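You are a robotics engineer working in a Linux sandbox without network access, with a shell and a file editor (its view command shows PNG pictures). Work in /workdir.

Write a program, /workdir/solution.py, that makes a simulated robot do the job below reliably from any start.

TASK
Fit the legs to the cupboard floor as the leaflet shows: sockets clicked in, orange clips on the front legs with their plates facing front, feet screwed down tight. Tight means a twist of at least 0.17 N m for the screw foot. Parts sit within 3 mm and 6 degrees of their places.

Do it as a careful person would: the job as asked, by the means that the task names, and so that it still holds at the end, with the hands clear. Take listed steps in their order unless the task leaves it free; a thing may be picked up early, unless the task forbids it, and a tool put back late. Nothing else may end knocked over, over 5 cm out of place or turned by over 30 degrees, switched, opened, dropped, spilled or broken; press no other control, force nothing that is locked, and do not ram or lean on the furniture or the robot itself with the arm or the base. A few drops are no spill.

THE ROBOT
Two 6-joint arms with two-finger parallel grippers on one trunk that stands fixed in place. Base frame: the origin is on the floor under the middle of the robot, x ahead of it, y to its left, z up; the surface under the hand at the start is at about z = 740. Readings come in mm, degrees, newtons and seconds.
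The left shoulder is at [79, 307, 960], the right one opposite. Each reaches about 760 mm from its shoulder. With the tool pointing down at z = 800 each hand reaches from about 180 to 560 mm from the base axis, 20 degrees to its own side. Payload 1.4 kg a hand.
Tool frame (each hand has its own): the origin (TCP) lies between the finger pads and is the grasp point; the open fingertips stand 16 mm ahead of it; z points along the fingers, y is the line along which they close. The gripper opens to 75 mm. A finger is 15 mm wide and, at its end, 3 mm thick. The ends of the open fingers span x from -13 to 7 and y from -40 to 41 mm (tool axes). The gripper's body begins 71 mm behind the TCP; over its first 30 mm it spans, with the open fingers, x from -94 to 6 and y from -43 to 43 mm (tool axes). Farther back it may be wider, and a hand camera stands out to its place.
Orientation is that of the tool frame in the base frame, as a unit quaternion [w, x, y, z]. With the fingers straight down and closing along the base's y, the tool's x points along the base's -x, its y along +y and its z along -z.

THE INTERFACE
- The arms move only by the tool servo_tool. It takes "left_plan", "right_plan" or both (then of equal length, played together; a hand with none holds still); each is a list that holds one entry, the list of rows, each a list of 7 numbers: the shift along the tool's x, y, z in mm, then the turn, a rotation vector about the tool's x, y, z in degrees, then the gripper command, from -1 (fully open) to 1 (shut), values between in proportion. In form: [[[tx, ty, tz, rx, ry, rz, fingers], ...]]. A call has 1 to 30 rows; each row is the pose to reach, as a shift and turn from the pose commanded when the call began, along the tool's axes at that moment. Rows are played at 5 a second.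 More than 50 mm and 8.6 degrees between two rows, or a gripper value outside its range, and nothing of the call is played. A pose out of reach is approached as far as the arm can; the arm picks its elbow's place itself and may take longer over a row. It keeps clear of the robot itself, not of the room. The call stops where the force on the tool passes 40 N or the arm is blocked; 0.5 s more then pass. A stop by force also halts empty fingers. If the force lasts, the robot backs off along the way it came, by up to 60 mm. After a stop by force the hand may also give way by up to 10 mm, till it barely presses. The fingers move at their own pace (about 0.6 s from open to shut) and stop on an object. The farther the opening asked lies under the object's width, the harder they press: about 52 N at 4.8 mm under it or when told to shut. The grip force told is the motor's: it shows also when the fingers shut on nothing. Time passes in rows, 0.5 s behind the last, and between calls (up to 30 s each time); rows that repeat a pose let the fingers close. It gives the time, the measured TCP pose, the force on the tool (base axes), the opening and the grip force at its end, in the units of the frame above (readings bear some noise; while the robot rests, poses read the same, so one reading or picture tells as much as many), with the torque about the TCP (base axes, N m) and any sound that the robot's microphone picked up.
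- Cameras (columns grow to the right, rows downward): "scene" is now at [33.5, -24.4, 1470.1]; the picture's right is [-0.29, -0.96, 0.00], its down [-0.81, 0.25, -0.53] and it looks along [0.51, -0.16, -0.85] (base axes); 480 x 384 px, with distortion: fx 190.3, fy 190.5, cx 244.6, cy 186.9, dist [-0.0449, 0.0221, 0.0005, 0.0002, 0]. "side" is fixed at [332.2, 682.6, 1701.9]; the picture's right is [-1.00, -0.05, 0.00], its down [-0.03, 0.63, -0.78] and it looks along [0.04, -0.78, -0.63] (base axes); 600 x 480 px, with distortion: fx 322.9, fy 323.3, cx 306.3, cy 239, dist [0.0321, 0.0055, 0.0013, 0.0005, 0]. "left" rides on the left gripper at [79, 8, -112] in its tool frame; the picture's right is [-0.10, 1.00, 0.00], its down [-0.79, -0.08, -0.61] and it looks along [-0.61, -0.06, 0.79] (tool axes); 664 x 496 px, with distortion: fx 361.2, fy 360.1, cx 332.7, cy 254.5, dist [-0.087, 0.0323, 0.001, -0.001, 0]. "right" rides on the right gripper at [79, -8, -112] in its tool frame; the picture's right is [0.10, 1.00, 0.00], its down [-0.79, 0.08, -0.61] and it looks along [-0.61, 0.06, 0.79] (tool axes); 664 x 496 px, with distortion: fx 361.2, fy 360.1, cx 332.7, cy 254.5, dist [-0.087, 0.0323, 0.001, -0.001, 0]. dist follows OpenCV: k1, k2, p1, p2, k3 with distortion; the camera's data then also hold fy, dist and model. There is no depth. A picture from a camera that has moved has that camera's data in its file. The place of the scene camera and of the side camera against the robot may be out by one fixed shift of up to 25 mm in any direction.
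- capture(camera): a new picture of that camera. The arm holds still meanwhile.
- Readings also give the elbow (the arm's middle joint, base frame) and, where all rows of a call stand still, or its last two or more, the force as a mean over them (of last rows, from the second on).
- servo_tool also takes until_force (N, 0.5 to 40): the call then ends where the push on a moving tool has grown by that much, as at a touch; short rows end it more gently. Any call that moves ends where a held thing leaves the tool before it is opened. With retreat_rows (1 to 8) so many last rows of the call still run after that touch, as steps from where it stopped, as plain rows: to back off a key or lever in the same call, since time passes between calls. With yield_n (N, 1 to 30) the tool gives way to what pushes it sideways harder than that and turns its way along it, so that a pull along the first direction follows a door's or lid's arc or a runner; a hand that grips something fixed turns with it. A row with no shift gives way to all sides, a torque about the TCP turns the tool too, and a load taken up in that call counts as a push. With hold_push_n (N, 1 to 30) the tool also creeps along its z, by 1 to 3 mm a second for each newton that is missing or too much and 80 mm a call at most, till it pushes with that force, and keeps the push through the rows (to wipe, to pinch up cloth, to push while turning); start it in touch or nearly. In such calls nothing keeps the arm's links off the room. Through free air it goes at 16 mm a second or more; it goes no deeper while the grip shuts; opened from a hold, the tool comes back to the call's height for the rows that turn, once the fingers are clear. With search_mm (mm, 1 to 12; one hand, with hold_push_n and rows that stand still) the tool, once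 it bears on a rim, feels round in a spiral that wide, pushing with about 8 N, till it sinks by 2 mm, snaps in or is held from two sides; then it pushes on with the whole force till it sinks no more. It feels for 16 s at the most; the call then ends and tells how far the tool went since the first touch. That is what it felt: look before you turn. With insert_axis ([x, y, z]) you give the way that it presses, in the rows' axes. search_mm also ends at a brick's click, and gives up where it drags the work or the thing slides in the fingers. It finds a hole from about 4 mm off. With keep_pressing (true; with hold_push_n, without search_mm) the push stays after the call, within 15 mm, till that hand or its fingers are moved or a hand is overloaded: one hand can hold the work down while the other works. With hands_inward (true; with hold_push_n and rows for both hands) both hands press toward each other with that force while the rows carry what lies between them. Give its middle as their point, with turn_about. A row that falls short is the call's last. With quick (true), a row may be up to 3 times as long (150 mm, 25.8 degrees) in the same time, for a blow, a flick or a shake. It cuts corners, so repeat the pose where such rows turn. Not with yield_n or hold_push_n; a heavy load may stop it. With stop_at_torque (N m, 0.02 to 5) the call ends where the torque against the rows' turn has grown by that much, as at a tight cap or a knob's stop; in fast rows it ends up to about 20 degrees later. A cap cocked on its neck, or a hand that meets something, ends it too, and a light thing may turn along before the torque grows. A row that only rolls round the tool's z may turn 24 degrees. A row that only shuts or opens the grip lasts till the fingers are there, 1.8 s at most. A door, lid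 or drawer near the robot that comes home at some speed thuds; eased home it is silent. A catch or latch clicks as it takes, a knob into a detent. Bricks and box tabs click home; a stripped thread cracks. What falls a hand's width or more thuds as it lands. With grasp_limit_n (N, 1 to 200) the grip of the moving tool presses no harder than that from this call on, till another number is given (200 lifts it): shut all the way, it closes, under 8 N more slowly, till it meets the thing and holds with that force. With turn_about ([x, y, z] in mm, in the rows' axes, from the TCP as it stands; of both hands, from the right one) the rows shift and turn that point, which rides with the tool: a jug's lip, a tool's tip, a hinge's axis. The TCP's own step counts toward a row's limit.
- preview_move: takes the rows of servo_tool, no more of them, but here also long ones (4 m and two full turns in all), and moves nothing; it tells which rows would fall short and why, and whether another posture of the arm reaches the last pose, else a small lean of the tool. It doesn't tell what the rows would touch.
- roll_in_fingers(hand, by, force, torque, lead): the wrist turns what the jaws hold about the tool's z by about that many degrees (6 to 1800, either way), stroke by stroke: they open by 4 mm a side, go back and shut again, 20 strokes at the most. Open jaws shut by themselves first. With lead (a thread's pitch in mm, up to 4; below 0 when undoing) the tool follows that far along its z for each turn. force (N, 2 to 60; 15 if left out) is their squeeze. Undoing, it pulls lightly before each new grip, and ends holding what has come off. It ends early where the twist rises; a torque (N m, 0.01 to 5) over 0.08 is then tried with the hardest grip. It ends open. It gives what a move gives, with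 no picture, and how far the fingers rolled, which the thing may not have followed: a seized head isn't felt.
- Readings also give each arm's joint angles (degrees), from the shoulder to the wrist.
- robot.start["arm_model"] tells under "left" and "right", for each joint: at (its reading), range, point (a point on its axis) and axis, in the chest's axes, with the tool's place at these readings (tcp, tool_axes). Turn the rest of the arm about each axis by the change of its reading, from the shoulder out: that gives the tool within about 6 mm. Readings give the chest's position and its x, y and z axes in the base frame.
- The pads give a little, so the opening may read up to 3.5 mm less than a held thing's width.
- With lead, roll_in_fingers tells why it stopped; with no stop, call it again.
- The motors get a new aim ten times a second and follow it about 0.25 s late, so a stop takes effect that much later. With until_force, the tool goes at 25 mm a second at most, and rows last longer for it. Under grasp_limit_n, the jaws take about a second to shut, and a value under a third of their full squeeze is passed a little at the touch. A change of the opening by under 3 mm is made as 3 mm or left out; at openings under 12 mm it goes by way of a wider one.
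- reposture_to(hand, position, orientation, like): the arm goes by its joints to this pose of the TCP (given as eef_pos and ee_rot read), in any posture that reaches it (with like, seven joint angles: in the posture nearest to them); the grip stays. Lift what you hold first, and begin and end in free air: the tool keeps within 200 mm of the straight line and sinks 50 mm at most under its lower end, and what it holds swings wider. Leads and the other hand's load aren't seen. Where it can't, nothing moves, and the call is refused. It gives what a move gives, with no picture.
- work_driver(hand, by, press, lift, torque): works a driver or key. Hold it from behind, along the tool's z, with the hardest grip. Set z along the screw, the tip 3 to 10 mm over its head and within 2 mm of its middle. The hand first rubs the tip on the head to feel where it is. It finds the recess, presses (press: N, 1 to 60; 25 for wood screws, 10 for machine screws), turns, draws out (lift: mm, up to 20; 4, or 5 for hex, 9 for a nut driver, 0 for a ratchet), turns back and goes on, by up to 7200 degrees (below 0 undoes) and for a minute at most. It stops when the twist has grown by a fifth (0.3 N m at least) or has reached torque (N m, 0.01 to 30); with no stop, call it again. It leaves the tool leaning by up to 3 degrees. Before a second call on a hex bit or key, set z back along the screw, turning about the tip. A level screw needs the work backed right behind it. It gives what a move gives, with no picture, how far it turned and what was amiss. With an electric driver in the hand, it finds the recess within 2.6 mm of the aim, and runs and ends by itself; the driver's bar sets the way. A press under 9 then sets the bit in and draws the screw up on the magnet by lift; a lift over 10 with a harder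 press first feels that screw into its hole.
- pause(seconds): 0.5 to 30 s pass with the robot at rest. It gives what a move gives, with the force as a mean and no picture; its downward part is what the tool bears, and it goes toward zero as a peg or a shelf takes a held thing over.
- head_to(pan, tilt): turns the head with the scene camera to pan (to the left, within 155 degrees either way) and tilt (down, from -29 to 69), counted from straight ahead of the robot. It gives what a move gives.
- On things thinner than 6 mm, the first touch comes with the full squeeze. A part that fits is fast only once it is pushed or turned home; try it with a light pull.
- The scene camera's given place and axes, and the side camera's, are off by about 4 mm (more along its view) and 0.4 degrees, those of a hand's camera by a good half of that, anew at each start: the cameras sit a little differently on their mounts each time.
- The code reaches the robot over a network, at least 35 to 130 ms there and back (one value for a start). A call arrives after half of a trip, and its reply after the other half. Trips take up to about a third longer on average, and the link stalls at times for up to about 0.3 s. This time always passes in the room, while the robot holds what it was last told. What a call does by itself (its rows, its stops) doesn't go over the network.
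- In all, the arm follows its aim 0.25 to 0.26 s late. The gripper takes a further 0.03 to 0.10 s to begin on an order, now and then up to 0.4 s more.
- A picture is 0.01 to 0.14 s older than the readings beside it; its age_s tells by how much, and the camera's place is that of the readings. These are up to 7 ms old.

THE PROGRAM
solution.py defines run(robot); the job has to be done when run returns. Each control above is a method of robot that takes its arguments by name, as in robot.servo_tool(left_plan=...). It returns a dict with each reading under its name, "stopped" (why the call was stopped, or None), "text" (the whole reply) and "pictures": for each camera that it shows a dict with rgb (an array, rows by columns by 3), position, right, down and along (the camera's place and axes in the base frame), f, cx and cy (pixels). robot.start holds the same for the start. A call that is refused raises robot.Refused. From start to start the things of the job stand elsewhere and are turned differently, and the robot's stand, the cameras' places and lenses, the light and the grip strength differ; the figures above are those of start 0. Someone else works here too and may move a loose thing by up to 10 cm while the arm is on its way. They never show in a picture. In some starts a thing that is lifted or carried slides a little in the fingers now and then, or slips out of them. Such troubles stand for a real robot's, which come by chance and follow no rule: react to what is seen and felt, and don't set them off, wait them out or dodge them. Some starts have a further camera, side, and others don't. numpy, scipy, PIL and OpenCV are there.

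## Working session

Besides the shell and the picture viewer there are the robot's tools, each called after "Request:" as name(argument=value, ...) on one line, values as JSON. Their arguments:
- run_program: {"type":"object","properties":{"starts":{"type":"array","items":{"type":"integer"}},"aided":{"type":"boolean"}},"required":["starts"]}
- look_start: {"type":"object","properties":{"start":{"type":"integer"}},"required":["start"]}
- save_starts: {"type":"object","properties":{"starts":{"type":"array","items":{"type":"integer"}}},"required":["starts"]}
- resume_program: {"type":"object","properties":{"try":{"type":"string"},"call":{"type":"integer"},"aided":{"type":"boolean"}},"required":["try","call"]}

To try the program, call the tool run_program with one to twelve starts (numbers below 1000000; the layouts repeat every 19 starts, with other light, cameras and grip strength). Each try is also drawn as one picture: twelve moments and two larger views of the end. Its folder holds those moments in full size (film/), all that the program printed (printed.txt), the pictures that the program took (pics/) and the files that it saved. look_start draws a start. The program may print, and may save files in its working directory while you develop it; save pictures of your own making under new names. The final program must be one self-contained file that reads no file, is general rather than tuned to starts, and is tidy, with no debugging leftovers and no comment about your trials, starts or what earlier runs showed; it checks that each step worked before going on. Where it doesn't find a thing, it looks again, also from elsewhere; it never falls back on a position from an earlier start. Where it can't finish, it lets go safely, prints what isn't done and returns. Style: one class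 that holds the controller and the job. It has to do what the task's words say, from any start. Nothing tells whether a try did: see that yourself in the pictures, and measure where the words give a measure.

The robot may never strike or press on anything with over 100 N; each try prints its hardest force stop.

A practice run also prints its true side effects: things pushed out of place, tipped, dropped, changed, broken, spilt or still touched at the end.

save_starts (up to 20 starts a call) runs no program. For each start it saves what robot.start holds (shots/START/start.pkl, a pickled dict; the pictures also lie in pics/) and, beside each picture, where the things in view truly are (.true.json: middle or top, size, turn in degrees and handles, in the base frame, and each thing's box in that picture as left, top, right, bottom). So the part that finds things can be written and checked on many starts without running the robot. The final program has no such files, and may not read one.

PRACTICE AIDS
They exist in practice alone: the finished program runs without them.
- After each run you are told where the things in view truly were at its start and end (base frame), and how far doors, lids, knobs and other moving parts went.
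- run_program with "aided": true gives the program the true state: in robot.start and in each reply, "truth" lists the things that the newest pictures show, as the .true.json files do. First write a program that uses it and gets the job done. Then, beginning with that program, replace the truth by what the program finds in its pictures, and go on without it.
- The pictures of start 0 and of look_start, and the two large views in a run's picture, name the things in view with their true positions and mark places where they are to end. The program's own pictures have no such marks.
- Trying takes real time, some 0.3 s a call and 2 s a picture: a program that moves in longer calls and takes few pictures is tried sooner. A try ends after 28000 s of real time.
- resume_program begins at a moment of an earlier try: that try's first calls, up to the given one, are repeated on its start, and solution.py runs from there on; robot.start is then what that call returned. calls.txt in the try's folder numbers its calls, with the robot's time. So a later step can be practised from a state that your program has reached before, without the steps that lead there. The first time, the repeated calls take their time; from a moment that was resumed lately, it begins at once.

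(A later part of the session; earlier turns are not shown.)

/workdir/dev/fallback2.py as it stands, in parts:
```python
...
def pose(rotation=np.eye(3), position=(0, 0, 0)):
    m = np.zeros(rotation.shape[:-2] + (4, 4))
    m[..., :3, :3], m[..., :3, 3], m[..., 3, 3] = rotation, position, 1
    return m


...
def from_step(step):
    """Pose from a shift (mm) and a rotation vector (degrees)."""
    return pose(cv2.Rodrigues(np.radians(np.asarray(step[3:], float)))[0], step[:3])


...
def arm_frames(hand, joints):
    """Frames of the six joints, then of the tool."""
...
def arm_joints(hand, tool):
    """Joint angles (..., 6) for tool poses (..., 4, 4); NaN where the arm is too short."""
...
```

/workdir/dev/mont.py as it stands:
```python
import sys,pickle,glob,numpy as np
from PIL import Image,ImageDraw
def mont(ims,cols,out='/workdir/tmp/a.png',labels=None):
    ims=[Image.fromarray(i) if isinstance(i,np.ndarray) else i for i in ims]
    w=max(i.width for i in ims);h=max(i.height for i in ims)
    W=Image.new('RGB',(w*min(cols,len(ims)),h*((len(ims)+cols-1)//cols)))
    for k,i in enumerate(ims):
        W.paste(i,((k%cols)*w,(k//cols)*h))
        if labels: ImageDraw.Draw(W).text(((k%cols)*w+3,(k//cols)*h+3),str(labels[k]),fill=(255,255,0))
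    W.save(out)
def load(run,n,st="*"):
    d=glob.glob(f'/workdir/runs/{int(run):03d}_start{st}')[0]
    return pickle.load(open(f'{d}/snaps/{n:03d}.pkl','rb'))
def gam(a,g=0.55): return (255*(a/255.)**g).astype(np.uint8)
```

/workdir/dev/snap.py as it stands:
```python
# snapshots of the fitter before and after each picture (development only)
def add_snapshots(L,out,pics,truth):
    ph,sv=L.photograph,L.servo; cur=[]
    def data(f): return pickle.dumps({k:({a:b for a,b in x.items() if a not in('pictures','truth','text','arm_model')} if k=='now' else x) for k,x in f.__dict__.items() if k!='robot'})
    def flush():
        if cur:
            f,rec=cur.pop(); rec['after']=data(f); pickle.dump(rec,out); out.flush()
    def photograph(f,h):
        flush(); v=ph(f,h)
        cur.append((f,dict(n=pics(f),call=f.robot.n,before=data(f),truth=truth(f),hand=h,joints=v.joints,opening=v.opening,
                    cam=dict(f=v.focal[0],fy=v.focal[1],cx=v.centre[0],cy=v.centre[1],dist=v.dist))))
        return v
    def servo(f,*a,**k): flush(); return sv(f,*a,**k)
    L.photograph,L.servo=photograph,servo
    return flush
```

View /workdir/tmp/a.png

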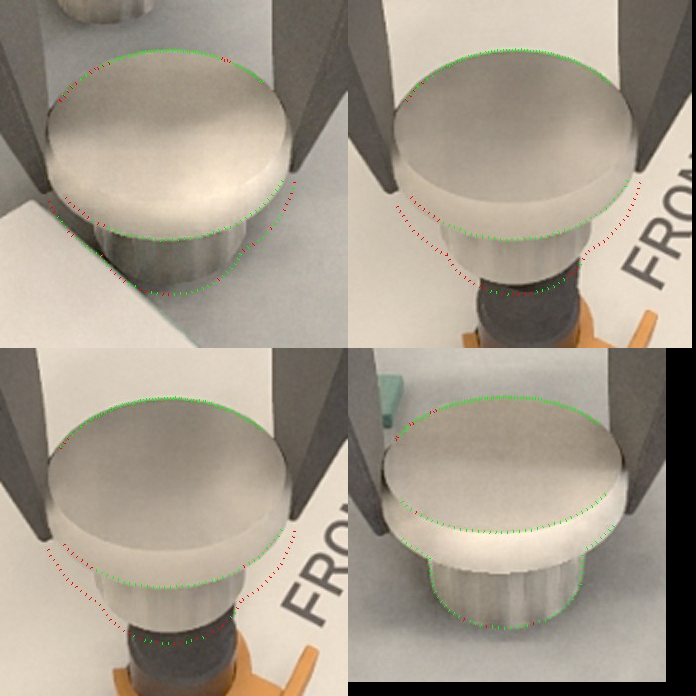

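```bash
cd /workdir; cat > tmp/t82.py <<'E'
import re,glob,collections,numpy as np
rows=[]
for d in sorted(glob.glob('/workdir/runs/0*_start*')):
    if int(d.split('/')[-1][:3])<15: continue
    try: L=open(d+'/log.txt').read().splitlines()
    except: continue
    cur=None
    for l in L:
        if l.startswith('PLAN'):
            w=l.replace('[',' ').replace(']',' ').split()
            try: cur=dict(d=d[-14:],name=w[1],hand=w[4],h=float(w[5]),p=float(w[6]),c=w[8],P=[]); rows.append(cur)
            except: cur=None
        if l.startswith(('SETBACK','INSPECT','  INSPECT','RIGHTING')): cur=None
        m=re.match(r'  PUSH (\d+) rel \[(.*?)\] yaw (\S+) tilt (\S+)',l)
        if m and cur: cur['P'].append([float(x) for x in m.group(2).split()]+[float(m.group(4)),int(m.group(1))])
for name in ('socket','leg','clip','foot'):
    R=[r for r in rows if r['name']==name and r['P'] and r['c']!='None']
    print(name,len(R))
    for p in sorted({r['p'] for r in R}):
        Q=[r for r in R if r['p']==p]
        print('  ',p,len(Q),'pushes',sorted(collections.Counter(len(r['P']) for r in Q).items()),'maxdrift',np.sort([round(max(np.hypot(*x[:2]) for x in r['P']),0) for r in Q])[::-1][:6])
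for r in rows:
    if r['name'] in('socket','leg') and r['c']!='None' and (len(r['P'])>2 or any(np.hypot(*x[:2])>5 for x in r['P'])): print(r['d'],r['name'],r['hand'],r['h'],r['p'],r['c'],[tuple(x[:4]) for x in r['P'][:6]])
E
python3 tmp/t82.py
```

```text
socket 318
   -40.0 2 pushes [(1, 2)] maxdrift [0. 0.]
   -35.0 2 pushes [(1, 1), (28, 1)] maxdrift [55.  2.]
   -30.0 12 pushes [(1, 11), (7, 1)] maxdrift [17.  2.  2.  1.  1.  1.]
   -25.0 20 pushes [(1, 17), (2, 3)] maxdrift [2. 2. 2. 1. 1. 1.]
   -20.0 48 pushes [(1, 35), (2, 4), (3, 1), (4, 5), (5, 3)] maxdrift [3. 2. 2. 2. 2. 2.]
   -15.0 25 pushes [(1, 21), (2, 2), (3, 2)] maxdrift [5. 3. 3. 3. 2. 2.]
   -10.0 13 pushes [(1, 11), (2, 1), (5, 1)] maxdrift [4. 3. 3. 3. 3. 2.]
   -5.0 11 pushes [(1, 10), (2, 1)] maxdrift [2. 2. 2. 2. 1. 1.]
   0.0 15 pushes [(1, 12), (2, 3)] maxdrift [3. 2. 2. 2. 2. 1.]
   5.0 5 pushes [(1, 3), (2, 1), (3, 1)] maxdrift [2. 2. 1. 1. 1.]
   10.0 6 pushes [(1, 6)] maxdrift [2. 1. 0. 0. 0. 0.]
   15.0 26 pushes [(1, 21), (2, 3), (3, 1), (5, 1)] maxdrift [2. 2. 2. 2. 1. 1.]
   20.0 77 pushes [(1, 60), (2, 7), (3, 4), (4, 2), (5, 2), (6, 1), (7, 1)] maxdrift [3. 3. 2. 2. 2. 2.]
   25.0 33 pushes [(1, 28), (2, 3), (4, 1), (5, 1)] maxdrift [3. 2. 2. 1. 1. 1.]
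   30.0 20 pushes [(1, 15), (2, 1), (3, 1), (4, 2), (7, 1)] maxdrift [16.  7.  7.  3.  3.  2.]
   35.0 3 pushes [(1, 3)] maxdrift [1. 1. 1.]
leg 204
   -35.0 3 pushes [(1, 3)] maxdrift [2. 1. 1.]
   -30.0 8 pushes [(1, 8)] maxdrift [3. 2. 2. 1. 1. 1.]
   -25.0 7 pushes [(1, 7)] maxdrift [2. 2. 2. 1. 1. 1.]
   -20.0 13 pushes [(1, 12), (15, 1)] maxdrift [11.  1.  1.  1.  1.  1.]
   -15.0 8 pushes [(1, 6), (2, 2)] maxdrift [3. 2. 2. 1. 1. 1.]
   -10.0 5 pushes [(1, 5)] maxdrift [2. 1. 1. 1. 0.]
   -5.0 2 pushes [(1, 2)] maxdrift [1. 0.]
   0.0 3 pushes [(1, 2), (2, 1)] maxdrift [2. 1. 0.]
   5.0 3 pushes [(1, 3)] maxdrift [1. 1. 1.]
   10.0 13 pushes [(1, 13)] maxdrift [2. 1. 1. 1. 1. 1.]
   15.0 26 pushes [(1, 24), (2, 2)] maxdrift [3. 2. 2. 2. 2. 1.]
   20.0 62 pushes [(1, 57), (2, 4), (5, 1)] maxdrift [2. 2. 2. 2. 2. 2.]
   25.0 28 pushes [(1, 27), (2, 1)] maxdrift [2. 2. 2. 2. 1. 1.]
   30.0 14 pushes [(1, 13), (3, 1)] maxdrift [2. 2. 2. 1. 1. 1.]
   35.0 9 pushes [(1, 9)] maxdrift [3. 2. 2. 2. 1. 1.]
clip 90
   -35.0 1 pushes [(1, 1)] maxdrift [1.]
   -30.0 1 pushes [(1, 1)] maxdrift [1.]
   -25.0 2 pushes [(1, 2)] maxdrift [2. 2.]
   -20.0 7 pushes [(1, 7)] maxdrift [1. 1. 1. 1. 1. 0.]
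   -15.0 7 pushes [(1, 7)] maxdrift [2. 2. 2. 1. 1. 0.]
   -10.0 2 pushes [(1, 1), (2, 1)] maxdrift [2. 2.]
   -5.0 4 pushes [(1, 4)] maxdrift [2. 2. 2. 1.]
   0.0 8 pushes [(1, 8)] maxdrift [2. 1. 1. 1. 1. 1.]
   5.0 5 pushes [(1, 5)] maxdrift [1. 1. 1. 0. 0.]
   10.0 4 pushes [(1, 4)] maxdrift [1. 1. 0. 0.]
   15.0 20 pushes [(1, 19), (2, 1)] maxdrift [1. 1. 1. 1. 1. 1.]
   20.0 23 pushes [(1, 22), (4, 1)] maxdrift [6. 2. 2. 1. 1. 1.]
   25.0 1 pushes [(1, 1)] maxdrift [1.]
   30.0 1 pushes [(1, 1)] maxdrift [2.]
   35.0 2 pushes [(1, 2)] maxdrift [2. 1.]
   40.0 1 pushes [(1, 1)] maxdrift [1.]
   45.0 1 pushes [(1, 1)] maxdrift [2.]
foot 172
   -50.0 1 pushes [(3, 1)] maxdrift [2.]
   -45.0 1 pushes [(1, 1)] maxdrift [1.]
   -40.0 3 pushes [(1, 2), (2, 1)] maxdrift [2. 1. 1.]
   -35.0 1 pushes [(2, 1)] maxdrift [0.]
   -30.0 9 pushes [(1, 7), (2, 2)] maxdrift [3. 2. 1. 1. 1. 1.]
   -25.0 11 pushes [(1, 10), (2, 1)] maxdrift [3. 3. 2. 2. 2. 1.]
   -20.0 9 pushes [(1, 9)] maxdrift [1. 1. 1. 1. 1. 1.]
   -15.0 5 pushes [(1, 4), (16, 1)] maxdrift [4. 2. 1. 1. 1.]
   -10.0 2 pushes [(1, 2)] maxdrift [1. 0.]
   0.0 6 pushes [(1, 6)] maxdrift [1. 1. 1. 1. 0. 0.]
   5.0 3 pushes [(1, 3)] maxdrift [1. 1. 1.]
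   10.0 5 pushes [(1, 5)] maxdrift [1. 1. 1. 0. 0.]
   15.0 7 pushes [(1, 6), (2, 1)] maxdrift [1. 1. 1. 1. 1. 1.]
   20.0 32 pushes [(1, 32)] maxdrift [2. 2. 1. 1. 1. 1.]
   25.0 27 pushes [(1, 26), (2, 1)] maxdrift [1. 1. 1. 1. 1. 1.]
   30.0 22 pushes [(1, 14), (2, 5), (3, 2), (5, 1)] maxdrift [4. 4. 3. 3. 2. 2.]
   35.0 13 pushes [(1, 12), (2, 1)] maxdrift [7. 2. 1. 1. 1. 1.]
   40.0 5 pushes [(1, 2), (2, 1), (3, 1), (15, 1)] maxdrift [11.  6.  1.  1.  1.]
   45.0 4 pushes [(1, 3), (4, 1)] maxdrift [3. 2. 1. 1.]
   50.0 4 pushes [(1, 3), (2, 1)] maxdrift [1. 1. 0. 0.]
   55.0 2 pushes [(1, 2)] maxdrift [3. 3.]
uns/016_start1 socket left -15.0 20.0 1 [(0.3, 0.4, 11.0, 0.1), (-0.3, -0.4, 11.1, 0.4), (-1.2, -1.3, 0.7, 0.1)]
ns/016_start13 socket left -22.5 25.0 1 [(-0.4, -0.1, 9.4, 0.1), (-0.3, -0.5, 9.4, 0.2), (0.4, 0.5, 9.3, 0.2), (0.4, -0.1, -1.3, 0.1)]
ns/016_start16 socket left -7.5 30.0 1 [(2.5, 1.9, 9.3, 0.8), (5.0, 5.2, 9.5, 1.5), (0.3, -1.1, -0.7, 0.4)]
ns/016_start16 leg left -75.0 30.0 2 [(-0.3, -0.8, 20.1, 0.2), (1.2, 1.3, 20.3, 0.4), (-1.8, 1.3, 0.3, 0.3)]
uns/016_start8 socket left -90.0 -10.0 0 [(0.5, -1.8, 10.3, 0.7), (-1.2, -2.1, 11.0, 0.1), (0.1, -2.0, 10.1, 0.8), (0.0, -1.9, 10.0, 0.9), (-0.5, -2.3, 0.8, 0.6)]
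ns/018_start23 socket left 15.0 20.0 1 [(1.0, -1.3, 10.7, 0.3), (0.7, 0.3, 10.7, 0.1), (0.6, -1.3, 0.7, 0.2)]
ns/018_start24 socket left 0.0 20.0 1 [(-0.8, 0.1, 10.6, 0.2), (-0.6, -0.2, 10.7, 0.2), (1.0, 1.1, 10.8, 0.2), (-0.9, 0.4, 9.7, 0.2), (1.1, -1.4, 9.7, 0.2), (-0.5, -1.6, -0.3, 0.1)]
ns/018_start27 leg left -82.5 20.0 2 [(-1.7, 1.5, 18.2, 0.5), (-0.5, -1.1, 19.7, 0.3), (0.5, 0.5, 19.9, 0.4), (0.5, -1.5, 19.8, 0.1), (0.0, 1.1, -0.0, 0.4)]
ns/018_start33 socket left 15.0 20.0 1 [(0.5, -0.5, 10.2, 0.2), (1.3, -0.7, 10.3, 0.2), (0.0, 0.2, 10.3, 0.2), (0.3, -2.6, 9.3, 0.3), (0.7, 1.3, 9.5, 0.4), (2.8, 0.2, 9.7, 0.2)]
ns/019_start20 socket left -15.0 20.0 1 [(-0.6, 1.8, 11.2, 0.0), (0.9, 0.2, 11.2, 0.1), (0.6, 1.3, 11.3, 0.3), (-0.7, 0.4, 0.8, 0.2)]
ns/019_start21 leg right -7.5 -20.0 1 [(-3.0, -3.3, 19.7, 1.0), (-0.5, -0.8, 19.6, 0.4), (-2.8, -4.0, 19.6, 1.0), (-2.1, -0.3, 19.5, 0.7), (-0.1, -2.5, 19.7, 0.4), (-3.8, -0.8, 19.5, 0.5)]
ns/019_start47 socket left -30.0 15.0 0 [(-1.3, -0.9, 9.5, 0.1), (0.5, -0.0, 9.3, 0.1), (-0.5, 1.2, 9.6, 0.3), (1.1, 0.7, 9.2, 0.2), (-0.5, -0.8, -0.9, 0.2)]
ns/019_start47 socket left 7.5 30.0 1 [(2.0, -0.3, 9.9, 0.5), (2.7, 0.8, 9.6, 0.6), (2.9, -0.7, 9.8, 0.5), (-0.7, -0.4, -0.7, 0.6)]
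ns/020_start22 socket right 67.5 5.0 1 [(0.4, -1.3, 10.2, 0.5), (0.8, 0.9, 10.9, 0.3), (0.8, -0.8, 0.7, 0.6)]
ns/020_start40 socket left -45.0 25.0 1 [(0.5, -1.2, 9.6, 0.2), (0.3, 0.1, 9.6, 0.4), (3.0, -1.1, 9.3, 0.9), (1.7, 0.7, 9.7, 0.7), (0.3, -1.4, -0.4, 0.3)]
ns/021_start29 socket left 7.5 20.0 1 [(0.5, -0.1, 9.5, 0.3), (-0.1, -0.5, 10.0, 0.1), (-0.3, -2.0, 0.1, 0.5)]
ns/023_start31 socket left -37.5 20.0 0 [(0.6, 0.2, 9.0, 0.1), (0.4, 0.5, 9.1, 0.5), (-0.5, 0.7, 9.1, 0.1), (0.1, -2.0, -1.2, 0.3)]
ns/023_start31 socket right 52.5 20.0 1 [(-0.1, 0.5, 9.5, 0.2), (-0.9, 0.3, 9.5, 0.4), (0.2, 0.7, 9.6, 0.4), (-0.7, -2.5, 9.5, 0.1), (-0.0, -1.0, -0.4, 0.6)]
ns/024_start61 socket left 15.0 20.0 1 [(0.5, 0.6, 10.2, 0.2), (1.2, -1.1, 10.2, 0.1), (-0.2, -0.2, 10.4, 0.3), (1.6, 0.4, 9.8, 0.3), (0.2, -1.5, -0.1, 0.3)]
ns/024_start66 socket left 7.5 30.0 1 [(4.2, 1.0, 10.2, 1.2), (2.9, 0.9, 9.7, 0.8), (6.5, 2.8, 9.4, 1.5), (0.3, -1.3, 0.3, 0.2)]
ns/024_start72 socket left -15.0 30.0 1 [(13.7, 8.7, 9.8, 3.7), (1.1, 0.4, 1.1, 0.7), (1.3, -0.9, -0.8, 0.8), (-0.3, -0.9, 2.7, 0.5), (0.0, -1.6, 0.4, 0.3), (1.8, -2.4, -5.3, 0.5)]
ns/024_start75 socket left -22.5 20.0 0 [(-1.2, -0.3, 9.0, 0.2), (0.4, 1.0, 9.2, 0.4), (0.4, -0.3, -0.7, 0.2)]
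ns/026_start78 socket right 82.5 15.0 1 [(0.4, 0.2, 10.7, 0.3), (-0.3, -0.5, 10.7, 0.4), (1.3, -0.5, 0.8, 0.5)]
ns/027_start81 socket left -0.0 -20.0 1 [(-0.2, -0.2, 10.6, 0.2), (-0.7, -0.6, 10.5, 0.2), (-0.2, -0.2, 10.5, 0.2), (0.2, -0.1, 10.0, 0.2), (-0.2, -1.5, 0.1, 0.2)]
ns/027_start81 socket right 37.5 -20.0 3 [(0.4, -0.4, 9.8, 0.1), (0.2, 0.7, 9.9, 0.1), (-0.3, -0.1, 10.0, 0.1), (0.5, -0.0, -0.7, 0.3)]
s/028_start101 socket left -0.0 -20.0 1 [(1.2, -0.7, 9.9, 0.3), (0.5, 0.2, 9.6, 0.1), (1.1, 0.0, 9.8, 0.3), (-0.6, -0.3, -0.1, 0.2)]
s/028_start105 socket left -30.0 -20.0 1 [(0.1, 0.6, 9.9, 0.3), (1.1, 0.5, 9.7, 0.3), (-0.7, 0.7, 9.7, 0.2), (-0.5, 1.6, 9.6, 0.1), (-1.0, -0.0, -0.4, 0.2)]
s/028_start105 socket left -22.5 -15.0 0 [(-0.2, 1.0, 10.2, 0.4), (-0.2, 1.7, 10.1, 0.5), (-1.0, -1.2, 0.4, 0.5)]
s/028_start109 socket right 67.5 -20.0 0 [(-0.9, -0.4, 9.5, 0.3), (-0.6, 0.0, 9.4, 0.3), (-1.6, -0.4, 9.2, 0.3), (0.3, -0.9, -0.5, 0.4)]
ns/028_start79 socket left 30.0 -20.0 2 [(0.4, -1.1, 10.1, 0.2), (-0.1, -0.8, 9.7, 0.2), (2.3, 1.0, 9.7, 0.4), (0.6, -0.9, 10.3, 0.2), (-0.6, -1.1, 0.1, 0.2)]
ns/028_start96 socket left -15.0 -20.0 1 [(-2.3, 0.7, 10.8, 0.3), (-0.1, -0.7, 10.8, 0.1), (-0.3, 1.0, 10.7, 0.3), (-1.3, -1.1, 0.9, 0.2)]
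ns/029_start98 socket left -67.5 -20.0 0 [(0.1, -0.3, 9.9, 0.1), (-0.7, -0.1, 10.2, 0.1), (1.1, -0.8, 9.9, 0.2), (-1.0, -0.6, -0.4, 0.1)]
s/030_start113 socket left -45.0 -15.0 0 [(0.2, 1.1, 9.1, 0.1), (1.2, 0.6, 9.1, 0.1), (-0.7, -1.0, -1.1, 0.4)]
s/030_start115 socket left -15.0 -20.0 1 [(-1.3, 0.4, 10.7, 0.3), (0.7, -0.4, 11.2, 0.5), (-0.6, -0.1, 1.3, 0.2)]
s/032_start201 socket right 112.5 -35.0 1 [(30.2, 14.3, 9.9, 7.4), (2.9, 1.0, 5.8, 0.8), (3.3, 1.7, 5.6, 0.4), (26.0, 13.7, 9.7, 6.8), (25.4, 12.3, 4.5, 6.8), (49.1, 24.6, -4.5, 6.8)]
s/032_start208 socket left -37.5 -30.0 1 [(12.0, 11.7, 9.3, 3.5), (0.6, -0.1, 1.5, 0.2), (0.4, 0.3, 1.0, 0.4), (0.1, 0.2, 1.4, 0.4), (0.2, 0.5, 0.7, 0.2), (-0.7, -2.1, -8.3, 0.9)]
```

```bash
cd /workdir; cat src/a_geom.py; cat dev/instr.py
```

```text
import functools
import itertools
from types import SimpleNamespace as Record

import cv2
import numpy as np
from scipy.ndimage import map_coordinates, maximum_filter
from scipy.spatial.transform import Rotation

# ---------------------------------------------------------------- poses and arms

SIDE = {"right": 1, "left": -1}
POINT_DOWN = np.diag([-1.0, 1.0, -1.0])
JOINT_LOW = np.array([-148.0, -88, 30, -88, 2, -118])
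JOINT_HIGH = np.array([173.0, 118, 175, 88, 178, 118])
JOINT_ZERO = np.array([0.0, 0, 90, 90, 90, 0])
WRIST_TO_TCP = np.array([-44.0, 0, -166.3])
SHELF_EDGE = (163, 0, 857)  # on the upper front edge of the robot's own shelf, which carries the arms
SHADE_REACH = 215  # nearer to the shelf than this, a part may stand in its shadow
SHELF_LOW, SHELF_HIGH = (-200, -470, 810), (168, 470, 861)  # the box round it that the hands keep out of


def turn(axis, degrees):
    """Rotation matrices about coordinate axis 0, 1 or 2."""
    c, s = np.cos(np.radians(degrees)), np.sin(np.radians(degrees))
    i, j = (axis + 1) % 3, (axis + 2) % 3
    m = np.zeros(c.shape + (3, 3))
    m[..., axis, axis], m[..., i, i], m[..., i, j], m[..., j, i], m[..., j, j] = 1, c, -s, s, c
    return m


def pose(rotation=np.eye(3), position=(0, 0, 0)):
    m = np.zeros(rotation.shape[:-2] + (4, 4))
    m[..., :3, :3], m[..., :3, 3], m[..., 3, 3] = rotation, position, 1
    return m


def shift(x=0.0, y=0.0, z=0.0):
    return pose(position=(x, y, z))


def upright(x, y, z, yaw=0.0):
    return pose(turn(2, yaw), (x, y, z))


def tool_pose(position, heading, pitch):
    """The tool pointing down, leant by pitch toward its heading; the camera trails behind."""
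    return pose(turn(2, heading) @ turn(1, -pitch) @ POINT_DOWN, position)


def inverse(m):
    return pose(m[:3, :3].T, -m[:3, :3].T @ m[:3, 3])


def apply(m, points):
    return np.asarray(points) @ m[:3, :3].T + m[:3, 3]


def apply_each(poses, points):
    return points @ np.swapaxes(poses[..., :3, :3], -1, -2) + poses[..., None, :3, 3]


def from_step(step):
    """Pose from a shift (mm) and a rotation vector (degrees)."""
    return pose(cv2.Rodrigues(np.radians(np.asarray(step[3:], float)))[0], step[:3])


def to_step(m):
    return np.r_[m[:3, 3], Rotation.from_matrix(m[:3, :3]).as_rotvec(degrees=True)]


def yaw_of(m):
    return np.degrees(np.arctan2(m[1, 0], m[0, 0]))


def heading_of(tools):
    return np.degrees(np.arctan2(-tools[..., 0, 1], tools[..., 1, 1]))


def lean_of(tools):
    return np.degrees(np.arccos(np.clip(-tools[..., 2, 2], -1, 1)))


def wrap(angle, period=360.0):
    return (angle + period / 2) % period - period / 2


def between(a, b, t):
    """The pose a fraction t of the way from a to b."""
    return a @ from_step(t * to_step(inverse(a) @ b))


def beyond(*gaps):
    """Distance to a solid from the gaps to its faces along axes at right angles; negative inside it."""
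    return np.sqrt(sum(np.maximum(gap, 0) ** 2 for gap in gaps)) + np.minimum(functools.reduce(np.maximum, gaps), 0)


def to_box(points, low, high):
    return beyond(*(np.abs(points[..., i] - (low[i] + high[i]) / 2) - (high[i] - low[i]) / 2 for i in range(3)))


def to_post(points, x, y, radius, top):
    return beyond(np.sqrt((points[..., 0] - x) ** 2 + (points[..., 1] - y) ** 2) - radius, points[..., 2] - top)


def to_robot(points):
    """Distance from points to the robot's shelf and the arms' bases."""
    return np.min([to_box(points, SHELF_LOW, SHELF_HIGH)] + [to_post(points, 60, y, 68, 1060) for y in (-300, 300)], 0)


def shelf_gap(eyes, sights):
    """How far ahead of the robot's shelf these lines of sight pass."""
    reaches = [(z - eyes[..., 2]) / np.minimum(sights[..., 2], -1e-6) for z in (SHELF_LOW[2], SHELF_HIGH[2])]
    gaps = [np.where(reach > 0, eyes[..., 0] + reach * sights[..., 0] - SHELF_HIGH[0], np.inf) for reach in reaches]
    return np.where(sights[..., 2] < 0, np.minimum(*gaps), np.inf)


def lifted(tools, rise):
    """Tool poses raised by rise along the fingers' faces; close to the robot's shelf they also come out from it."""
    tools, across = tools.copy(), tools[..., :3, 1]
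    tools[..., 0, 3] += np.clip(SHELF_HIGH[0] + 40 - tools[..., 0, 3], 0, rise)
    tools[..., :3, 3] += rise * ([0, 0, 1] - across[..., 2:] * across)
    return tools


def arm_frames(hand, joints):
    """Frames of the six joints, then of the tool."""
    s, angles = SIDE[hand], np.transpose(joints - JOINT_ZERO)
    links = [((60, -300 * s, 960), 2, s), ((20, 0, 0), 1, 1), ((0, 0, 264), 1, 1),
             ((245, 0, 60), 1, 1), ((0, 0, -74), 0, -s), ((0, 0, 0), 2, -s)]
    frames, m = [], np.eye(4)
    for (offset, axis, sign), angle in zip(links, angles):
        m = m @ pose(turn(axis, sign * angle), offset)
        frames.append(m)
    return frames + [m @ pose(POINT_DOWN, WRIST_TO_TCP)]


def arm_joints(hand, tool):
    """Joint angles (..., 6) for tool poses (..., 4, 4); NaN where the arm is too short."""
    s = SIDE[hand]
    hand_axes = tool[..., :3, :3] @ POINT_DOWN
    wrist = tool[..., :3, 3] - hand_axes @ WRIST_TO_TCP - [60, -300 * s, 960]
    swing = np.arctan2(wrist[..., 1], wrist[..., 0])
    cos, sin = np.cos(swing)[..., None], np.sin(swing)[..., None]
    ahead = cos * hand_axes[..., 0, :] + sin * hand_axes[..., 1, :]
    across = cos * hand_axes[..., 1, :] - sin * hand_axes[..., 0, :]
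    lean = np.arctan2(ahead[..., 2], hand_axes[..., 2, 2])
    sway = -np.arcsin(np.clip(across[..., 2], -1, 1))
    roll = np.arctan2(across[..., 0], across[..., 1])
    x = np.hypot(wrist[..., 0], wrist[..., 1]) - 20 + 74 * np.sin(lean)
    y = wrist[..., 2] + 74 * np.cos(lean)
    forearm = np.hypot(245, 60)
    c = (x * x + y * y - 264 ** 2 - forearm ** 2) / (2 * 264 * forearm)
    bend = np.arccos(np.where(np.abs(c) <= 1, c, np.nan))
    shoulder = np.arctan2(x, y) - np.arctan2(forearm * np.sin(bend), 264 + forearm * c)
    elbow = bend - np.arctan2(245, 60)
    angles = [s * swing, shoulder, elbow, lean - shoulder - elbow, -s * sway, -s * roll]
    return np.degrees(np.stack(angles, -1)) + JOINT_ZERO


def gravity_torques(hand, frames):
    """Torque (N m) of the links' weight about each joint."""
    s, at = SIDE[hand], [f[:3, 3] for f in frames]
    axes = [frames[0][:3, 2], frames[1][:3, 1], frames[2][:3, 1], frames[3][:3, 1],
            -s * frames[4][:3, 0], -s * frames[5][:3, 2]]
    masses = [(1.5, (at[1] + at[2]) / 2), (1.0, (at[2] + at[3]) / 2), (0.45, (at[3] + at[4]) / 2),
              (0.4, at[4]), (0.7, apply(frames[5], [-8, 0, -70]))]
    torques = np.zeros(6)
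    for j in range(1, 6):
        arm = sum(mass * (centre - at[j]) for mass, centre in masses[j - 1:])
        torques[j] = 0.00981 * (arm[0] * axes[j][1] - arm[1] * axes[j][0])
    return torques
# logging of the perception steps (development only)
_mv=make_view
def make_view(p):
    v=_mv(p); v.rgb=np.asarray(p['rgb'],np.uint8); return v
def _wrap(name,after,before=None):
    f=getattr(LegFitter,name)
    def g(self,*a,**k):
        if before: before(self,*a,**k)
        t=time.process_time()
        try: r=f(self,*a,**k)
        except Setback as e:
            if name in('fit_next','free_hands'): log('SETBACK',e,'#',N(self),'p',self.robot.pics,self.now['clock'])
            raise
        if after: after(self,r,time.process_time()-t,*a,**k)
        return r
    setattr(LegFitter,name,g)
tilt_of=lambda m: np.degrees(np.arccos(np.clip(m[2,2],-1,1)))
_hp=lambda R:(round(float(heading_of(R)),1),round(float(np.degrees(np.arcsin(R[2,0])))))
N=lambda s: s.robot.n+getattr(s.robot,'base',0)
def _meas(s,r,t,view,shape,*a,**k):
    log(f'   measure p{s.robot.pics} {view.hand[0]} sup {r.support:.2f} n {r.count} surprise {r.surprise:.1f}',r.x)
_wrap('measure',_meas)
_wrap('find_parts',lambda s,r,t,views,name,*a: log('FOUND',name,[(p.pose[:2,3].round().tolist(),round(yaw_of(p.pose)),p.kind.tilt) for p in r],f'{t:.1f}s',[(x['centre'],x['tilt']) for x in s.robot.truth or [] if x['name']==TRUE[name] and (x['tilt'] or not r)] if s.robot.pics>22 else ''))
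_wrap('find_leaflet',lambda s,r,t,*a: log('leaflet',[(apply(l,[96,0,0]),round(yaw_of(l)-90)) for l in s.leaflets],f'{t:.1f}s'))
_wrap('travel',lambda s,r,t,hand,goal: r or log('TRAVEL FAILED',hand,goal[:3,3],s.tool(hand)[:3,3],'#',N(s)))
_wrap('survey',lambda s,r,t: log('survey',r,'floor',s.state[FLOOR_STATE],'jig',None if s.jig is None else s.jig[:2,3],'\n',s.state[:21],'\n',s.state[27:48],f'{t:.1f}s'))
def checkpoint(f,*a):
    d={k:v for k,v in f.__dict__.items() if k not in('robot','now')}
    pickle.dump(d,open(f'ck{N(f)}.pkl','wb')); log('CHECKPOINT',N(f),f.now['clock'],*a)
def resume(robot,run,st,n):
    f=LegFitter.__new__(LegFitter); f.robot=Rec(robot); f.robot.base=n; f.now=dict(robot.start); f.__dict__.update(pickle.load(open(rundir(run,st)+f'/ck{n}.pkl','rb'))); return f
_wrap('fit_next',None,checkpoint)
TRUE={'socket':'leg socket','leg':'cabinet leg','clip':'plinth clip','foot':'screw foot','floor':'cupboard floor'}
def true(f,name,near):
    L=[x for x in f.robot.truth or [] if x['name']==TRUE[name]]
    if not L: return None
    x=min(L,key=lambda x:np.linalg.norm(np.array(x['centre'])-near)); return x['centre'],x['yaw'],x['tilt']
def save(view,fit,name,sc=2):
    if not edges(fit): return
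    lo=np.maximum(fit.pixels.min(0).astype(int)-25,0);hi=fit.pixels.max(0).astype(int)+25
    a=view.rgb[lo[1]:hi[1],lo[0]:hi[0]].astype(np.float32);a=np.clip((a/np.percentile(a,99))**0.6*235,0,255).astype(np.uint8)
    if max(a.shape)>330: sc=1
    a=cv2.resize(a,None,fx=sc,fy=sc,interpolation=cv2.INTER_CUBIC)
    for p,n,o in zip(fit.pixels,fit.normals,fit.on_edge):
        q=((p-lo+.5)*sc-.5);cv2.line(a,tuple(np.rint(q).astype(int)),tuple(np.rint(q+n*2).astype(int)),(0,255,0) if o else (255,0,0),1)
    os.makedirs('ov',exist_ok=True); Image.fromarray(a[::-1,::-1]).save('ov/'+name+'.jpg',quality=88)
_fit=fit_shape; FITS=[]
def fit_shape(view,shape,place,cov,mask,*a,**k):
    r=_fit(view,shape,place,cov,mask,*a,**k); r.args=view,shape,mask; FITS.append(r); del FITS[:-40]; return r
def edges(fit):
    view,shape,mask=fit.args; _,fit.pixels,fit.normals=outline(view,shape,fit.to_camera,mask)
    if len(fit.pixels)<5: return False
    fit.misses,c=find_edges(view,shape.tone,fit.pixels,fit.normals,2.5); fit.on_edge=(abs(fit.misses)<1)&(c>.03); return True
def _clear(*a,**k): FITS.clear()
def _best():
    b=FITS[0]
    for f in FITS[1:]:
        if f.support>b.support+.08: b=f
    return b
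def _held(s,r,t,view,*a):
    fit=_best(); log(f'   held p{s.robot.pics} sup {fit.support:.2f}/{len(FITS)} n {fit.count}',fit.x); save(view,fit,f'{s.robot.pics}held')
_wrap('see_held',_held,_clear)
def _insp(s,r,t,view,part):
    fit=_best(); P=s.pose_of(part); log(f'  INSPECT p{s.robot.pics} {part.name} {part.corner} {r} sup {fit.support:.2f} n {fit.count}',fit.x,f'z {part.pose[2,3]:.1f} yaw {yaw_of(part.pose):.1f}','true',true(s,part.name,P[:3,3]),(true(s,'floor',P[:3,3]) or [0,0])[1]); save(view,fit,f'{s.robot.pics}insp')
_wrap('inspect',_insp,_clear)
_wrap('see_floor',lambda s,r,t,view: (r and FITS[-1].support>.85) or save(view,_best(),f'{s.robot.pics}floor'),_clear)
_wrap('see_shelf',lambda s,r,t,view: log('SHELF',s.state[FLOOR_STATE],true(s,'floor',s.floor()[:3,3])))
def _loc(s,r,t,view,kind,guess,mask,reach,*a,**k):
    if reach>20:
        log(f'   locate p{s.robot.pics} {kind.name} {kind.tilt} sup {r.support:.2f} n {r.count}',r.moved,round(wrap(yaw_of(r.pose)-yaw_of(guess),kind.period or 1),1),'true',true(s,kind.name,guess[:3,3])); save(view,r,f'{s.robot.pics}loc')
_wrap('locate',_loc)
def _rel(s,hand):
    p=s.held[hand]
    if p is None: return ''
    P=s.tool(hand)@p.grasp; c=min(range(4),key=lambda c:np.linalg.norm((s.seat(p.name,c)-P)[:2,3])); e=inverse(s.seat(p.name,c))@P
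    return f'rel {e[:3,3]} yaw {wrap(yaw_of(e),KINDS[p.name].period or 1):.1f} tilt {tilt_of(e):.1f}'
def _settle(s,r,t,hand,goal,*a,**k):
    here=s.tool(hand); log('   settle',r,(here-goal)[:3,3],to_step(inverse(goal)@here)[3:],_rel(s,hand),'#',N(s))
_wrap('settle',_settle)
_wrap('line',lambda s,r,t,hand,goal,*a,**k: 'until_force' in k and (s.held[hand] is not None or not r) and log('  PUSH',k['until_force'],_rel(s,hand),s.now.get('heard'),'#',N(s)))
_wrap('plan',lambda s,r,t,*a: log('PLAN',r.part.name,r.part.pose[:2,3],r.hand,*_hp(r.lean),'->',r.corner,f'cost {r.cost:.1f} {t:.1f}s'))
_wrap('plan_strokes',lambda s,r,t,*a: log('STROKES',a,r.hand,r.pitch,r.start,r.end))
_wrap('pick',lambda s,r,t,hand,part,*a: log('PICKED',hand,part.name,'w',s.opening(hand),'#',N(s),s.now['clock']))
_wrap('screw',lambda s,r,t,part,*a: log('SCREWED',part.corner,[(n,true(s,n,s.pose_of(part)[:3,3])) for n in('foot','leg','clip','floor')]))
_wrap('plan_righting',lambda s,r,t,part: log('RIGHTING',part.name,part.kind.tilt,r.hand,*_hp(r.lean),'sway',round(np.degrees(np.arcsin(r.lean[2,1]))),'to',round(tilt_of(r.rests[0])),r.rests[0][:3,3],f'cost {r.cost:.1f} {t:.1f}s'))
_wrap('search',lambda s,r,t,name: log('SEARCHED',name,'missing',s.missing(name),f'{t:.1f}s'))
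_wrap('set_down',lambda s,r,t,hand,poses: log('SETDOWN',r,poses[0][:3,3],'#',N(s)))
exec(open('/workdir/dev/snap.py').read())
def go(f):
    flush=add_snapshots(LegFitter,open('snaps.pkl','wb'),lambda f:f.robot.pics,lambda f:f.robot.truth)
    try: f.run()
    except Exception: log('CRASH',traceback.format_exc()); print('CRASH',traceback.format_exc()[-600:])
    flush(); log('END',f.now['clock'],N(f),f.robot.pics,'cpu',round(time.process_time()))
```

```bash
cd /workdir; cat dev/harness.py; cat dev/off.py | head -30; python3 - <<'E'
import pickle
f=open('/workdir/runs/032_start201/calls.pkl','rb')
L=[]
while True:
    try: L.append(pickle.load(f))
    except EOFError: break
print(len(L)); 
x=L[0] if len(L)>1 else L[0][0]
print(type(x))
L=L if len(L)>1 else L[0]
print(str(L[164])[:3500])
E
```

```text
# development wrapper: logs calls, records replies, replays them offline
import os,sys,pickle,glob,time,traceback
import numpy as np
from PIL import Image
np.set_printoptions(precision=1,suppress=True,linewidth=200)
LOG=[None]
def log(*a):
    if LOG[0] is None: LOG[0]=open('log.txt','a',buffering=1)
    print(*a,file=LOG[0])
def strip(o):
    o=dict(o); o['pictures']={k:{a:b for a,b in p.items() if a!='rgb'} for k,p in o.get('pictures',{}).items()}; return o
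STD=('clock','left_','right_','chest','head','right joints','left joints')
class Rec:
    def __init__(s,r):
        s.r=r; s.base=0; s.start=r.start; s.Refused=r.Refused; s.n=0; s.truth=r.start.get('truth'); s.f=open('calls.pkl','wb'); s.pics=0
        pickle.dump(('start',{},dict(r.start)),s.f)
    def __getattr__(s,name):
        def call(**k):
            try: o=getattr(s.r,name)(**k)
            except s.Refused as e:
                log('REFUSED',name,e); pickle.dump((name,k,str(e)),s.f); s.f.flush(); raise
            s.n+=1; s.truth=o.get('truth',s.truth); pickle.dump((name,k,strip(o)),s.f); s.f.flush(); note(s,name,k,o); return o
        return call
def note(s,name,k,o):
    if name=='capture': s.pics+=1; return
    extra=[l for l in o['text'].split('\n') if not l.startswith(STD) and not l.startswith('truth')]
    opts={a:(np.round(b,2).tolist() if isinstance(b,(list,float)) else b) for a,b in k.items() if not a.endswith('plan')}
    if extra or opts or o['stopped']:
        h='left' if 'left_plan' in k or k.get('hand')=='left' else 'right'
        log(f'  #{s.n} t={o.get("clock")}',name[:5],h[0],opts,'F',o.get(h+'_contact_force'),'Tz',o.get(h+'_ft_torque',[0]*3)[2],'w',o.get(h+'_gripper_width'),o.get(h+'_grasp_force'),'|',' '.join(extra)[:300])
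class Replay:
    class Refused(Exception): pass
    class End(BaseException): pass
    def __init__(s,d,upto=10**9):
        s.f=open(d+'/calls.pkl','rb'); s.start=pickle.load(s.f)[2]; s.n=0; s.truth=s.start.get('truth'); s.upto=upto
        s.files=sorted((p for p in glob.glob(d+'/pics/*.png') if int(os.path.basename(p).split('_')[0])>0),key=lambda p:int(os.path.basename(p).split('_')[0])); s.pics=0
    def __getattr__(s,name):
        def call(**k):
            while True:
                try: n,k0,o=pickle.load(s.f)
                except EOFError: raise s.End()
                if not isinstance(o,str): s.n+=1
                if s.n>s.upto: raise s.End()
                if n==name: break
                print('replay diverged at',s.n,n,name); raise s.End()
            if isinstance(o,str): raise s.Refused(o)
            for c in o['pictures']: o['pictures'][c]['rgb']=np.array(Image.open(s.files[s.pics]).convert('RGB'))
            s.truth=o.get('truth',s.truth); note(s,name,k,o); return o
        return call
def source():
    return '\n\n'.join(open(f).read() for f in sorted(glob.glob('/workdir/src/[a-z]_*.py')))
def rundir(run,st='*'): return glob.glob(f'/workdir/runs/{int(run):03d}_start{st}')[0]
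# offline helpers
import sys; sys.path.insert(0,'/workdir/dev')
from harness import *
import harness
from mont import mont,gam
harness.LOG[0]=sys.stdout
exec(source())
tilt_of=lambda m: np.degrees(np.arccos(np.clip(m[2,2],-1,1)))
_hp=lambda R:(round(float(heading_of(R)),1),round(float(np.degrees(np.arcsin(R[2,0])))))
_fit=fit_shape
def fit_shape(view,shape,place,cov,mask,*a,**k):
    r=_fit(view,shape,place,cov,mask,*a,**k); r.args=view,shape,mask; return r
def edges(fit):
    view,shape,mask=fit.args; _,px,nn=outline(view,shape,fit.to_camera,mask)
    if len(px)<5: return False
    fit.pixels,fit.normals=px,nn
    fit.misses,c=find_edges(view,shape.tone,fit.pixels,fit.normals,2.5); fit.on_edge=(abs(fit.misses)<1)&(c>.03); return True
def overlay(view,fit,sc=1,crop=False,pad=12,mask=None):
    if hasattr(fit,'args'): edges(fit)
    lo=np.zeros(2,int);hi=view.size
    if crop and hasattr(fit,'pixels'): lo=np.maximum(fit.pixels.min(0).astype(int)-pad,0);hi=fit.pixels.max(0).astype(int)+pad
    a=view.rgb[lo[1]:hi[1],lo[0]:hi[0]];a=np.clip((a/np.percentile(a,99))**0.7*235,0,255).astype(np.uint8)
    a=cv2.resize(a,None,fx=sc,fy=sc,interpolation=cv2.INTER_CUBIC)
    if mask is not None:
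        m=cv2.resize(mask[lo[1]:hi[1],lo[0]:hi[0]],None,fx=sc,fy=sc,interpolation=cv2.INTER_NEAREST)
        cs,_=cv2.findContours(m,cv2.RETR_LIST,cv2.CHAIN_APPROX_NONE); cv2.drawContours(a,cs,-1,(0,200,255),1)
    if hasattr(fit,'pixels'):
      for p,n,o in zip(fit.pixels,fit.normals,fit.on_edge):
        q=((p-lo+.5)*sc-.5);cv2.line(a,tuple(np.rint(q).astype(int)),tuple(np.rint(q+n*(1+sc*.5)).astype(int)),(0,255,0) if o else (255,0,0),1)
    return a[::-1,::-1].copy()
935
<class 'tuple'>
('servo_tool', {'right_plan': [[[-1.6660324656440935, 0.18671772591704894, -0.015644648510317438, -0.007705603192434753, 0.04297371917253802, -0.13572422489929722, 1.0]]]}, {'stopped': None, 'text': "clock: 245.1\nleft_eef_pos: [264.0, 393.0, 973.9]\nleft_ee_rot: [-0.039, -0.177, 0.983, -0.038]\nleft_contact_force: [-0.3, -0.6, -0.3]\nleft_ft_torque: [0.01, 0.0, -0.01]\nleft_gripper_width: 75.0\nleft_grasp_force: 0.1\nleft_joint angles: [-25.7, 4.1, 0.0, 102.9, 78.5, 87.0, -5.4]\nleft_elbow: [95.1, 316.9, 1223.0]\nright_eef_pos: [564.8, -28.6, 797.8]\nright_ee_rot: [0.303, -0.293, 0.902, 0.095]\nright_contact_force: [0.4, -0.4, -1.1]\nright_ft_torque: [-0.01, 0.0, -0.03]\nright_gripper_width: 36.5\nright_grasp_force: 49.9\nright_joint angles: [27.4, 53.7, 0.0, 73.4, 16.2, 85.1, -7.0]\nright_elbow: [267.0, -193.0, 1115.9]\nright joints allow a turn about the tool's z of: [120.0, -110.0]\nchest position: [-0.1, 0.1, 960.0]\nchest axes: [[1.0, 0.0, 0.0], [0.0, 1.0, 0.0], [0.0, 0.0, 1.0]]\nhead pan, tilt: [9.2, 61.6]", 'clock': 245.1, 'left_eef_pos': [264.0, 393.0, 973.9], 'left_ee_rot': [-0.039, -0.177, 0.983, -0.038], 'left_contact_force': [-0.3, -0.6, -0.3], 'left_ft_torque': [0.01, 0.0, -0.01], 'left_gripper_width': 75.0, 'left_grasp_force': 0.1, 'left_joint angles': [-25.7, 4.1, 0.0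, 102.9, 78.5, 87.0, -5.4], 'left_elbow': [95.1, 316.9, 1223.0], 'right_eef_pos': [564.8, -28.6, 797.8], 'right_ee_rot': [0.303, -0.293, 0.902, 0.095], 'right_contact_force': [0.4, -0.4, -1.1], 'right_ft_torque': [-0.01, 0.0, -0.03], 'right_gripper_width': 36.5, 'right_grasp_force': 49.9, 'right_joint angles': [27.4, 53.7, 0.0, 73.4, 16.2, 85.1, -7.0], 'right_elbow': [267.0, -193.0, 1115.9], "right joints allow a turn about the tool's z of": [120.0, -110.0], 'chest position': [-0.1, 0.1, 960.0], 'chest axes': [[1.0, 0.0, 0.0], [0.0, 1.0, 0.0], [0.0, 0.0, 1.0]], 'head pan, tilt': [9.2, 61.6], 'truth': [{'name': 'cupboard floor', 'centre': [453.0, 27.0, 749.0], 'size': [300.0, 259.0, 18.0], 'yaw': 7.0, 'tilt': 0, 'foot_top_z': [740.0, 758.0]}, {'name': 'cabinet leg', 'centre': [274.0, -181.0, 786.0], 'size': [35.0, 35.0, 92.0], 'yaw': -76.0, 'tilt': 0, 'foot_top_z': [740.0, 832.0]}, {'name': 'cabinet leg', 'centre': [379.0, -175.0, 786.0], 'size': [35.0, 35.0, 92.0], 'yaw': -86.0, 'tilt': 0, 'foot_top_z': [740.0, 832.0]}, {'name': 'cabinet leg', 'centre': [481.0, -167.0, 786.0], 'size': [35.0, 35.0, 92.0], 'yaw': -78.0, 'tilt': 0, 'foot_top_z': [740.0, 832.0]}, {'name': 'cabinet leg', 'centre': [588.0, -170.0, 786.0], 'size': [35.0, 35.0, 92.0], 'yaw': -84.0, 'tilt': 0, 'foot_top_z': [740.0, 832.0]}, {'name': 'plinth clip', 'centre': [388.0, -246.0, 748.0], 'size': [44.0, 46.0, 16.0], 'yaw': -96.0, 'tilt': 0, 'foot_top_z': [740.0, 756.0]}, {'name': 'plinth clip', 'centre': [548.0, -242.0, 748.0], 'size': [44.0, 46.0, 16.0], 'yaw': -106.0, 'tilt': 0, 'foot_top_z': [740.0, 756.0]}, {'name': 'leg socket', 'centre': [565.0, -33.0, 778.0], 'size': [52.0, 52.0, 35.0], 'yaw': -172.0, 'tilt': 1, 'foot_top_z': [760.0, 796.0]}, {'name': 'screw foot', 'centre': [328.0, 310.0, 756.0],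 'size': [50.0, 50.0, 32.0], 'yaw': -150.0, 'tilt': 0, 'foot_top_z': [740.0, 772.0]}, {'name': 'leg socket', 'centre': [358.0, -62.0, 766.0], 'size': [52.0, 52.0, 35.0], 'yaw': -173.0, 'tilt': 0, 'foot_top_z': [748.0, 783.0]}, {'name': 'screw foot', 'centre': [605.0, 396.0, 756.0], 'size': [50.0, 50.0, 32.0], 'yaw': -19.0, 'tilt': 0, 'foot_top_z': [740.0, 772.0]}, {'name': 'leg socket', 'cent
```

```bash
cd /workdir; cat > tmp/t83.py <<'E'
exec(open('/workdir/dev/off.py').read())
np.set_printoptions(precision=2)
def rd(o,h):
    w,x,y,z=o[h+'_ee_rot']; return pose(Rotation.from_quat([x,y,z,w]).as_matrix(),o[h+'_eef_pos'])
def jac(h,q):
    T=arm_frames(h,q)[-1]; J=[]
    for d in 1e-3*np.eye(6):
        U=arm_frames(h,q+d)[-1]; J.append(np.r_[(U-T)[:3,3]/1000,Rotation.from_matrix(U[:3,:3]@T[:3,:3].T).as_rotvec()]/np.radians(1e-3))
    return np.array(J).T
for d in sorted(glob.glob('runs/0[123]*_start*')):
    if not os.path.exists(d+'/calls.pkl'): continue
    f=open(d+'/calls.pkl','rb'); prev=None; n=-1
    while True:
        try: name,k,o=pickle.load(f)
        except Exception: break
        if isinstance(o,str): continue
        n+=1
        if name=='servo_tool' and prev is not None and not o['stopped'] and 'until_force' in k:
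            h='left' if 'left_plan' in k else 'right'
            F=np.array(o[h+'_contact_force']); F0=np.array(prev[h+'_contact_force'])
            if F[2]>9 and F0[2]<6:
                cmd=rd(prev,h)@from_step(np.array(k[h+'_plan'][0][-1][:6])); q=arm_joints(h,rd(o,h)); qc=arm_joints(h,cmd)
                tau=jac(h,q).T@np.r_[F,o[h+'_ft_torque']]
                print(d[-12:],n,h[0],'F',F,'dq',q-qc,'tau',tau,'k',np.round(tau/np.radians(q-qc)))
        if 'left_eef_pos' in o: prev=o
E
python3 tmp/t83.py
```

```text
/026_start79 798 l F [ 1.2  0.2 10.1] dq [-0.05 -0.42 -0.01  0.48 -0.08 -0.19] tau [-0.48 -4.91 -3.16 -0.86  0.07 -0.13] k [  507.   673. 16067.  -103.   -52.    39.]
032_start201 194 r F [-3.2 -2.9 14.1] dq [ 0.04 -1.17 -0.69 -4.94 -0.69  0.3 ] tau [-0.53 -6.9  -3.31 -1.08 -0.2   0.15] k [-826.  338.  275.   12.   16.   28.]
032_start201 203 r F [-3.3 -1.8 13.4] dq [-0.04 -0.78 -0.38 -4.13 -0.78  0.66] tau [ 0.02 -6.45 -3.06 -0.94 -0.28  0.18] k [-24. 473. 456.  13.  21.  16.]
032_start201 212 r F [-4.4 -3.  12. ] dq [-0.07 -0.62 -0.94 -2.6  -0.57  0.22] tau [-0.29 -5.45 -2.1  -0.46 -0.15  0.08] k [227. 501. 127.  10.  15.  21.]
032_start201 241 r F [-6.2  6.  29. ] dq [ 0.66 -1.7  -0.74  3.46  2.47  0.44] tau [  4.21 -13.74  -6.56   0.45   1.02   0.11] k [366. 464. 507.   7.  24.  14.]
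032_start201 250 r F [-7.3  6.2 27.3] dq [ 0.74 -1.25 -1.54  4.06  2.62  0.09] tau [  4.54 -12.75  -5.9    0.65   0.66   0.02] k [353. 583. 220.   9.  14.  12.]
032_start201 269 r F [-7.4  6.8 26.8] dq [ 0.78 -1.8  -0.37  3.1   2.59 -0.17] tau [  4.85 -12.52  -5.82   0.63   0.58  -0.04] k [356. 400. 902.  12.  13.  14.]
032_start201 278 r F [-7.2  5.4 26.1] dq [ 0.77 -1.46 -0.88  3.44  2.67  0.34] tau [  4.16 -12.09  -5.48   0.76   0.73  -0.02] k [310. 475. 358.  13.  16.  -3.]
032_start201 291 r F [-5.9  1.3 24.6] dq [ 0.46 -1.03 -1.72  3.21  3.58  0.28] tau [  2.11 -11.34  -4.91   0.92   1.23   0.  ] k [265. 632. 163.  16.  20.   0.]
032_start201 299 r F [-7.7  4.5 27.1] dq [ 0.65 -1.77 -0.63  3.17  2.27  0.04] tau [  3.85 -12.34  -5.42   0.99   0.8   -0.05] k [341. 400. 493.  18.  20. -70.]
032_start201 308 r F [-7.1  6.9 27.1] dq [ 0.7  -1.89 -0.2   2.91  2.53  0.02] tau [  4.78 -12.72  -6.01   0.5    0.58   0.03] k [ 391.  386. 1714.   10.   13.   80.]
032_start208 119 l F [-7.7  6.3 16. ] dq [-0.12 -1.17 -1.39  3.76 -0.28 -0.17] tau [ 1.22 -6.55 -1.63  0.93 -0.14 -0.28] k [-575.  320.   67.   14.   28.   95.]
```

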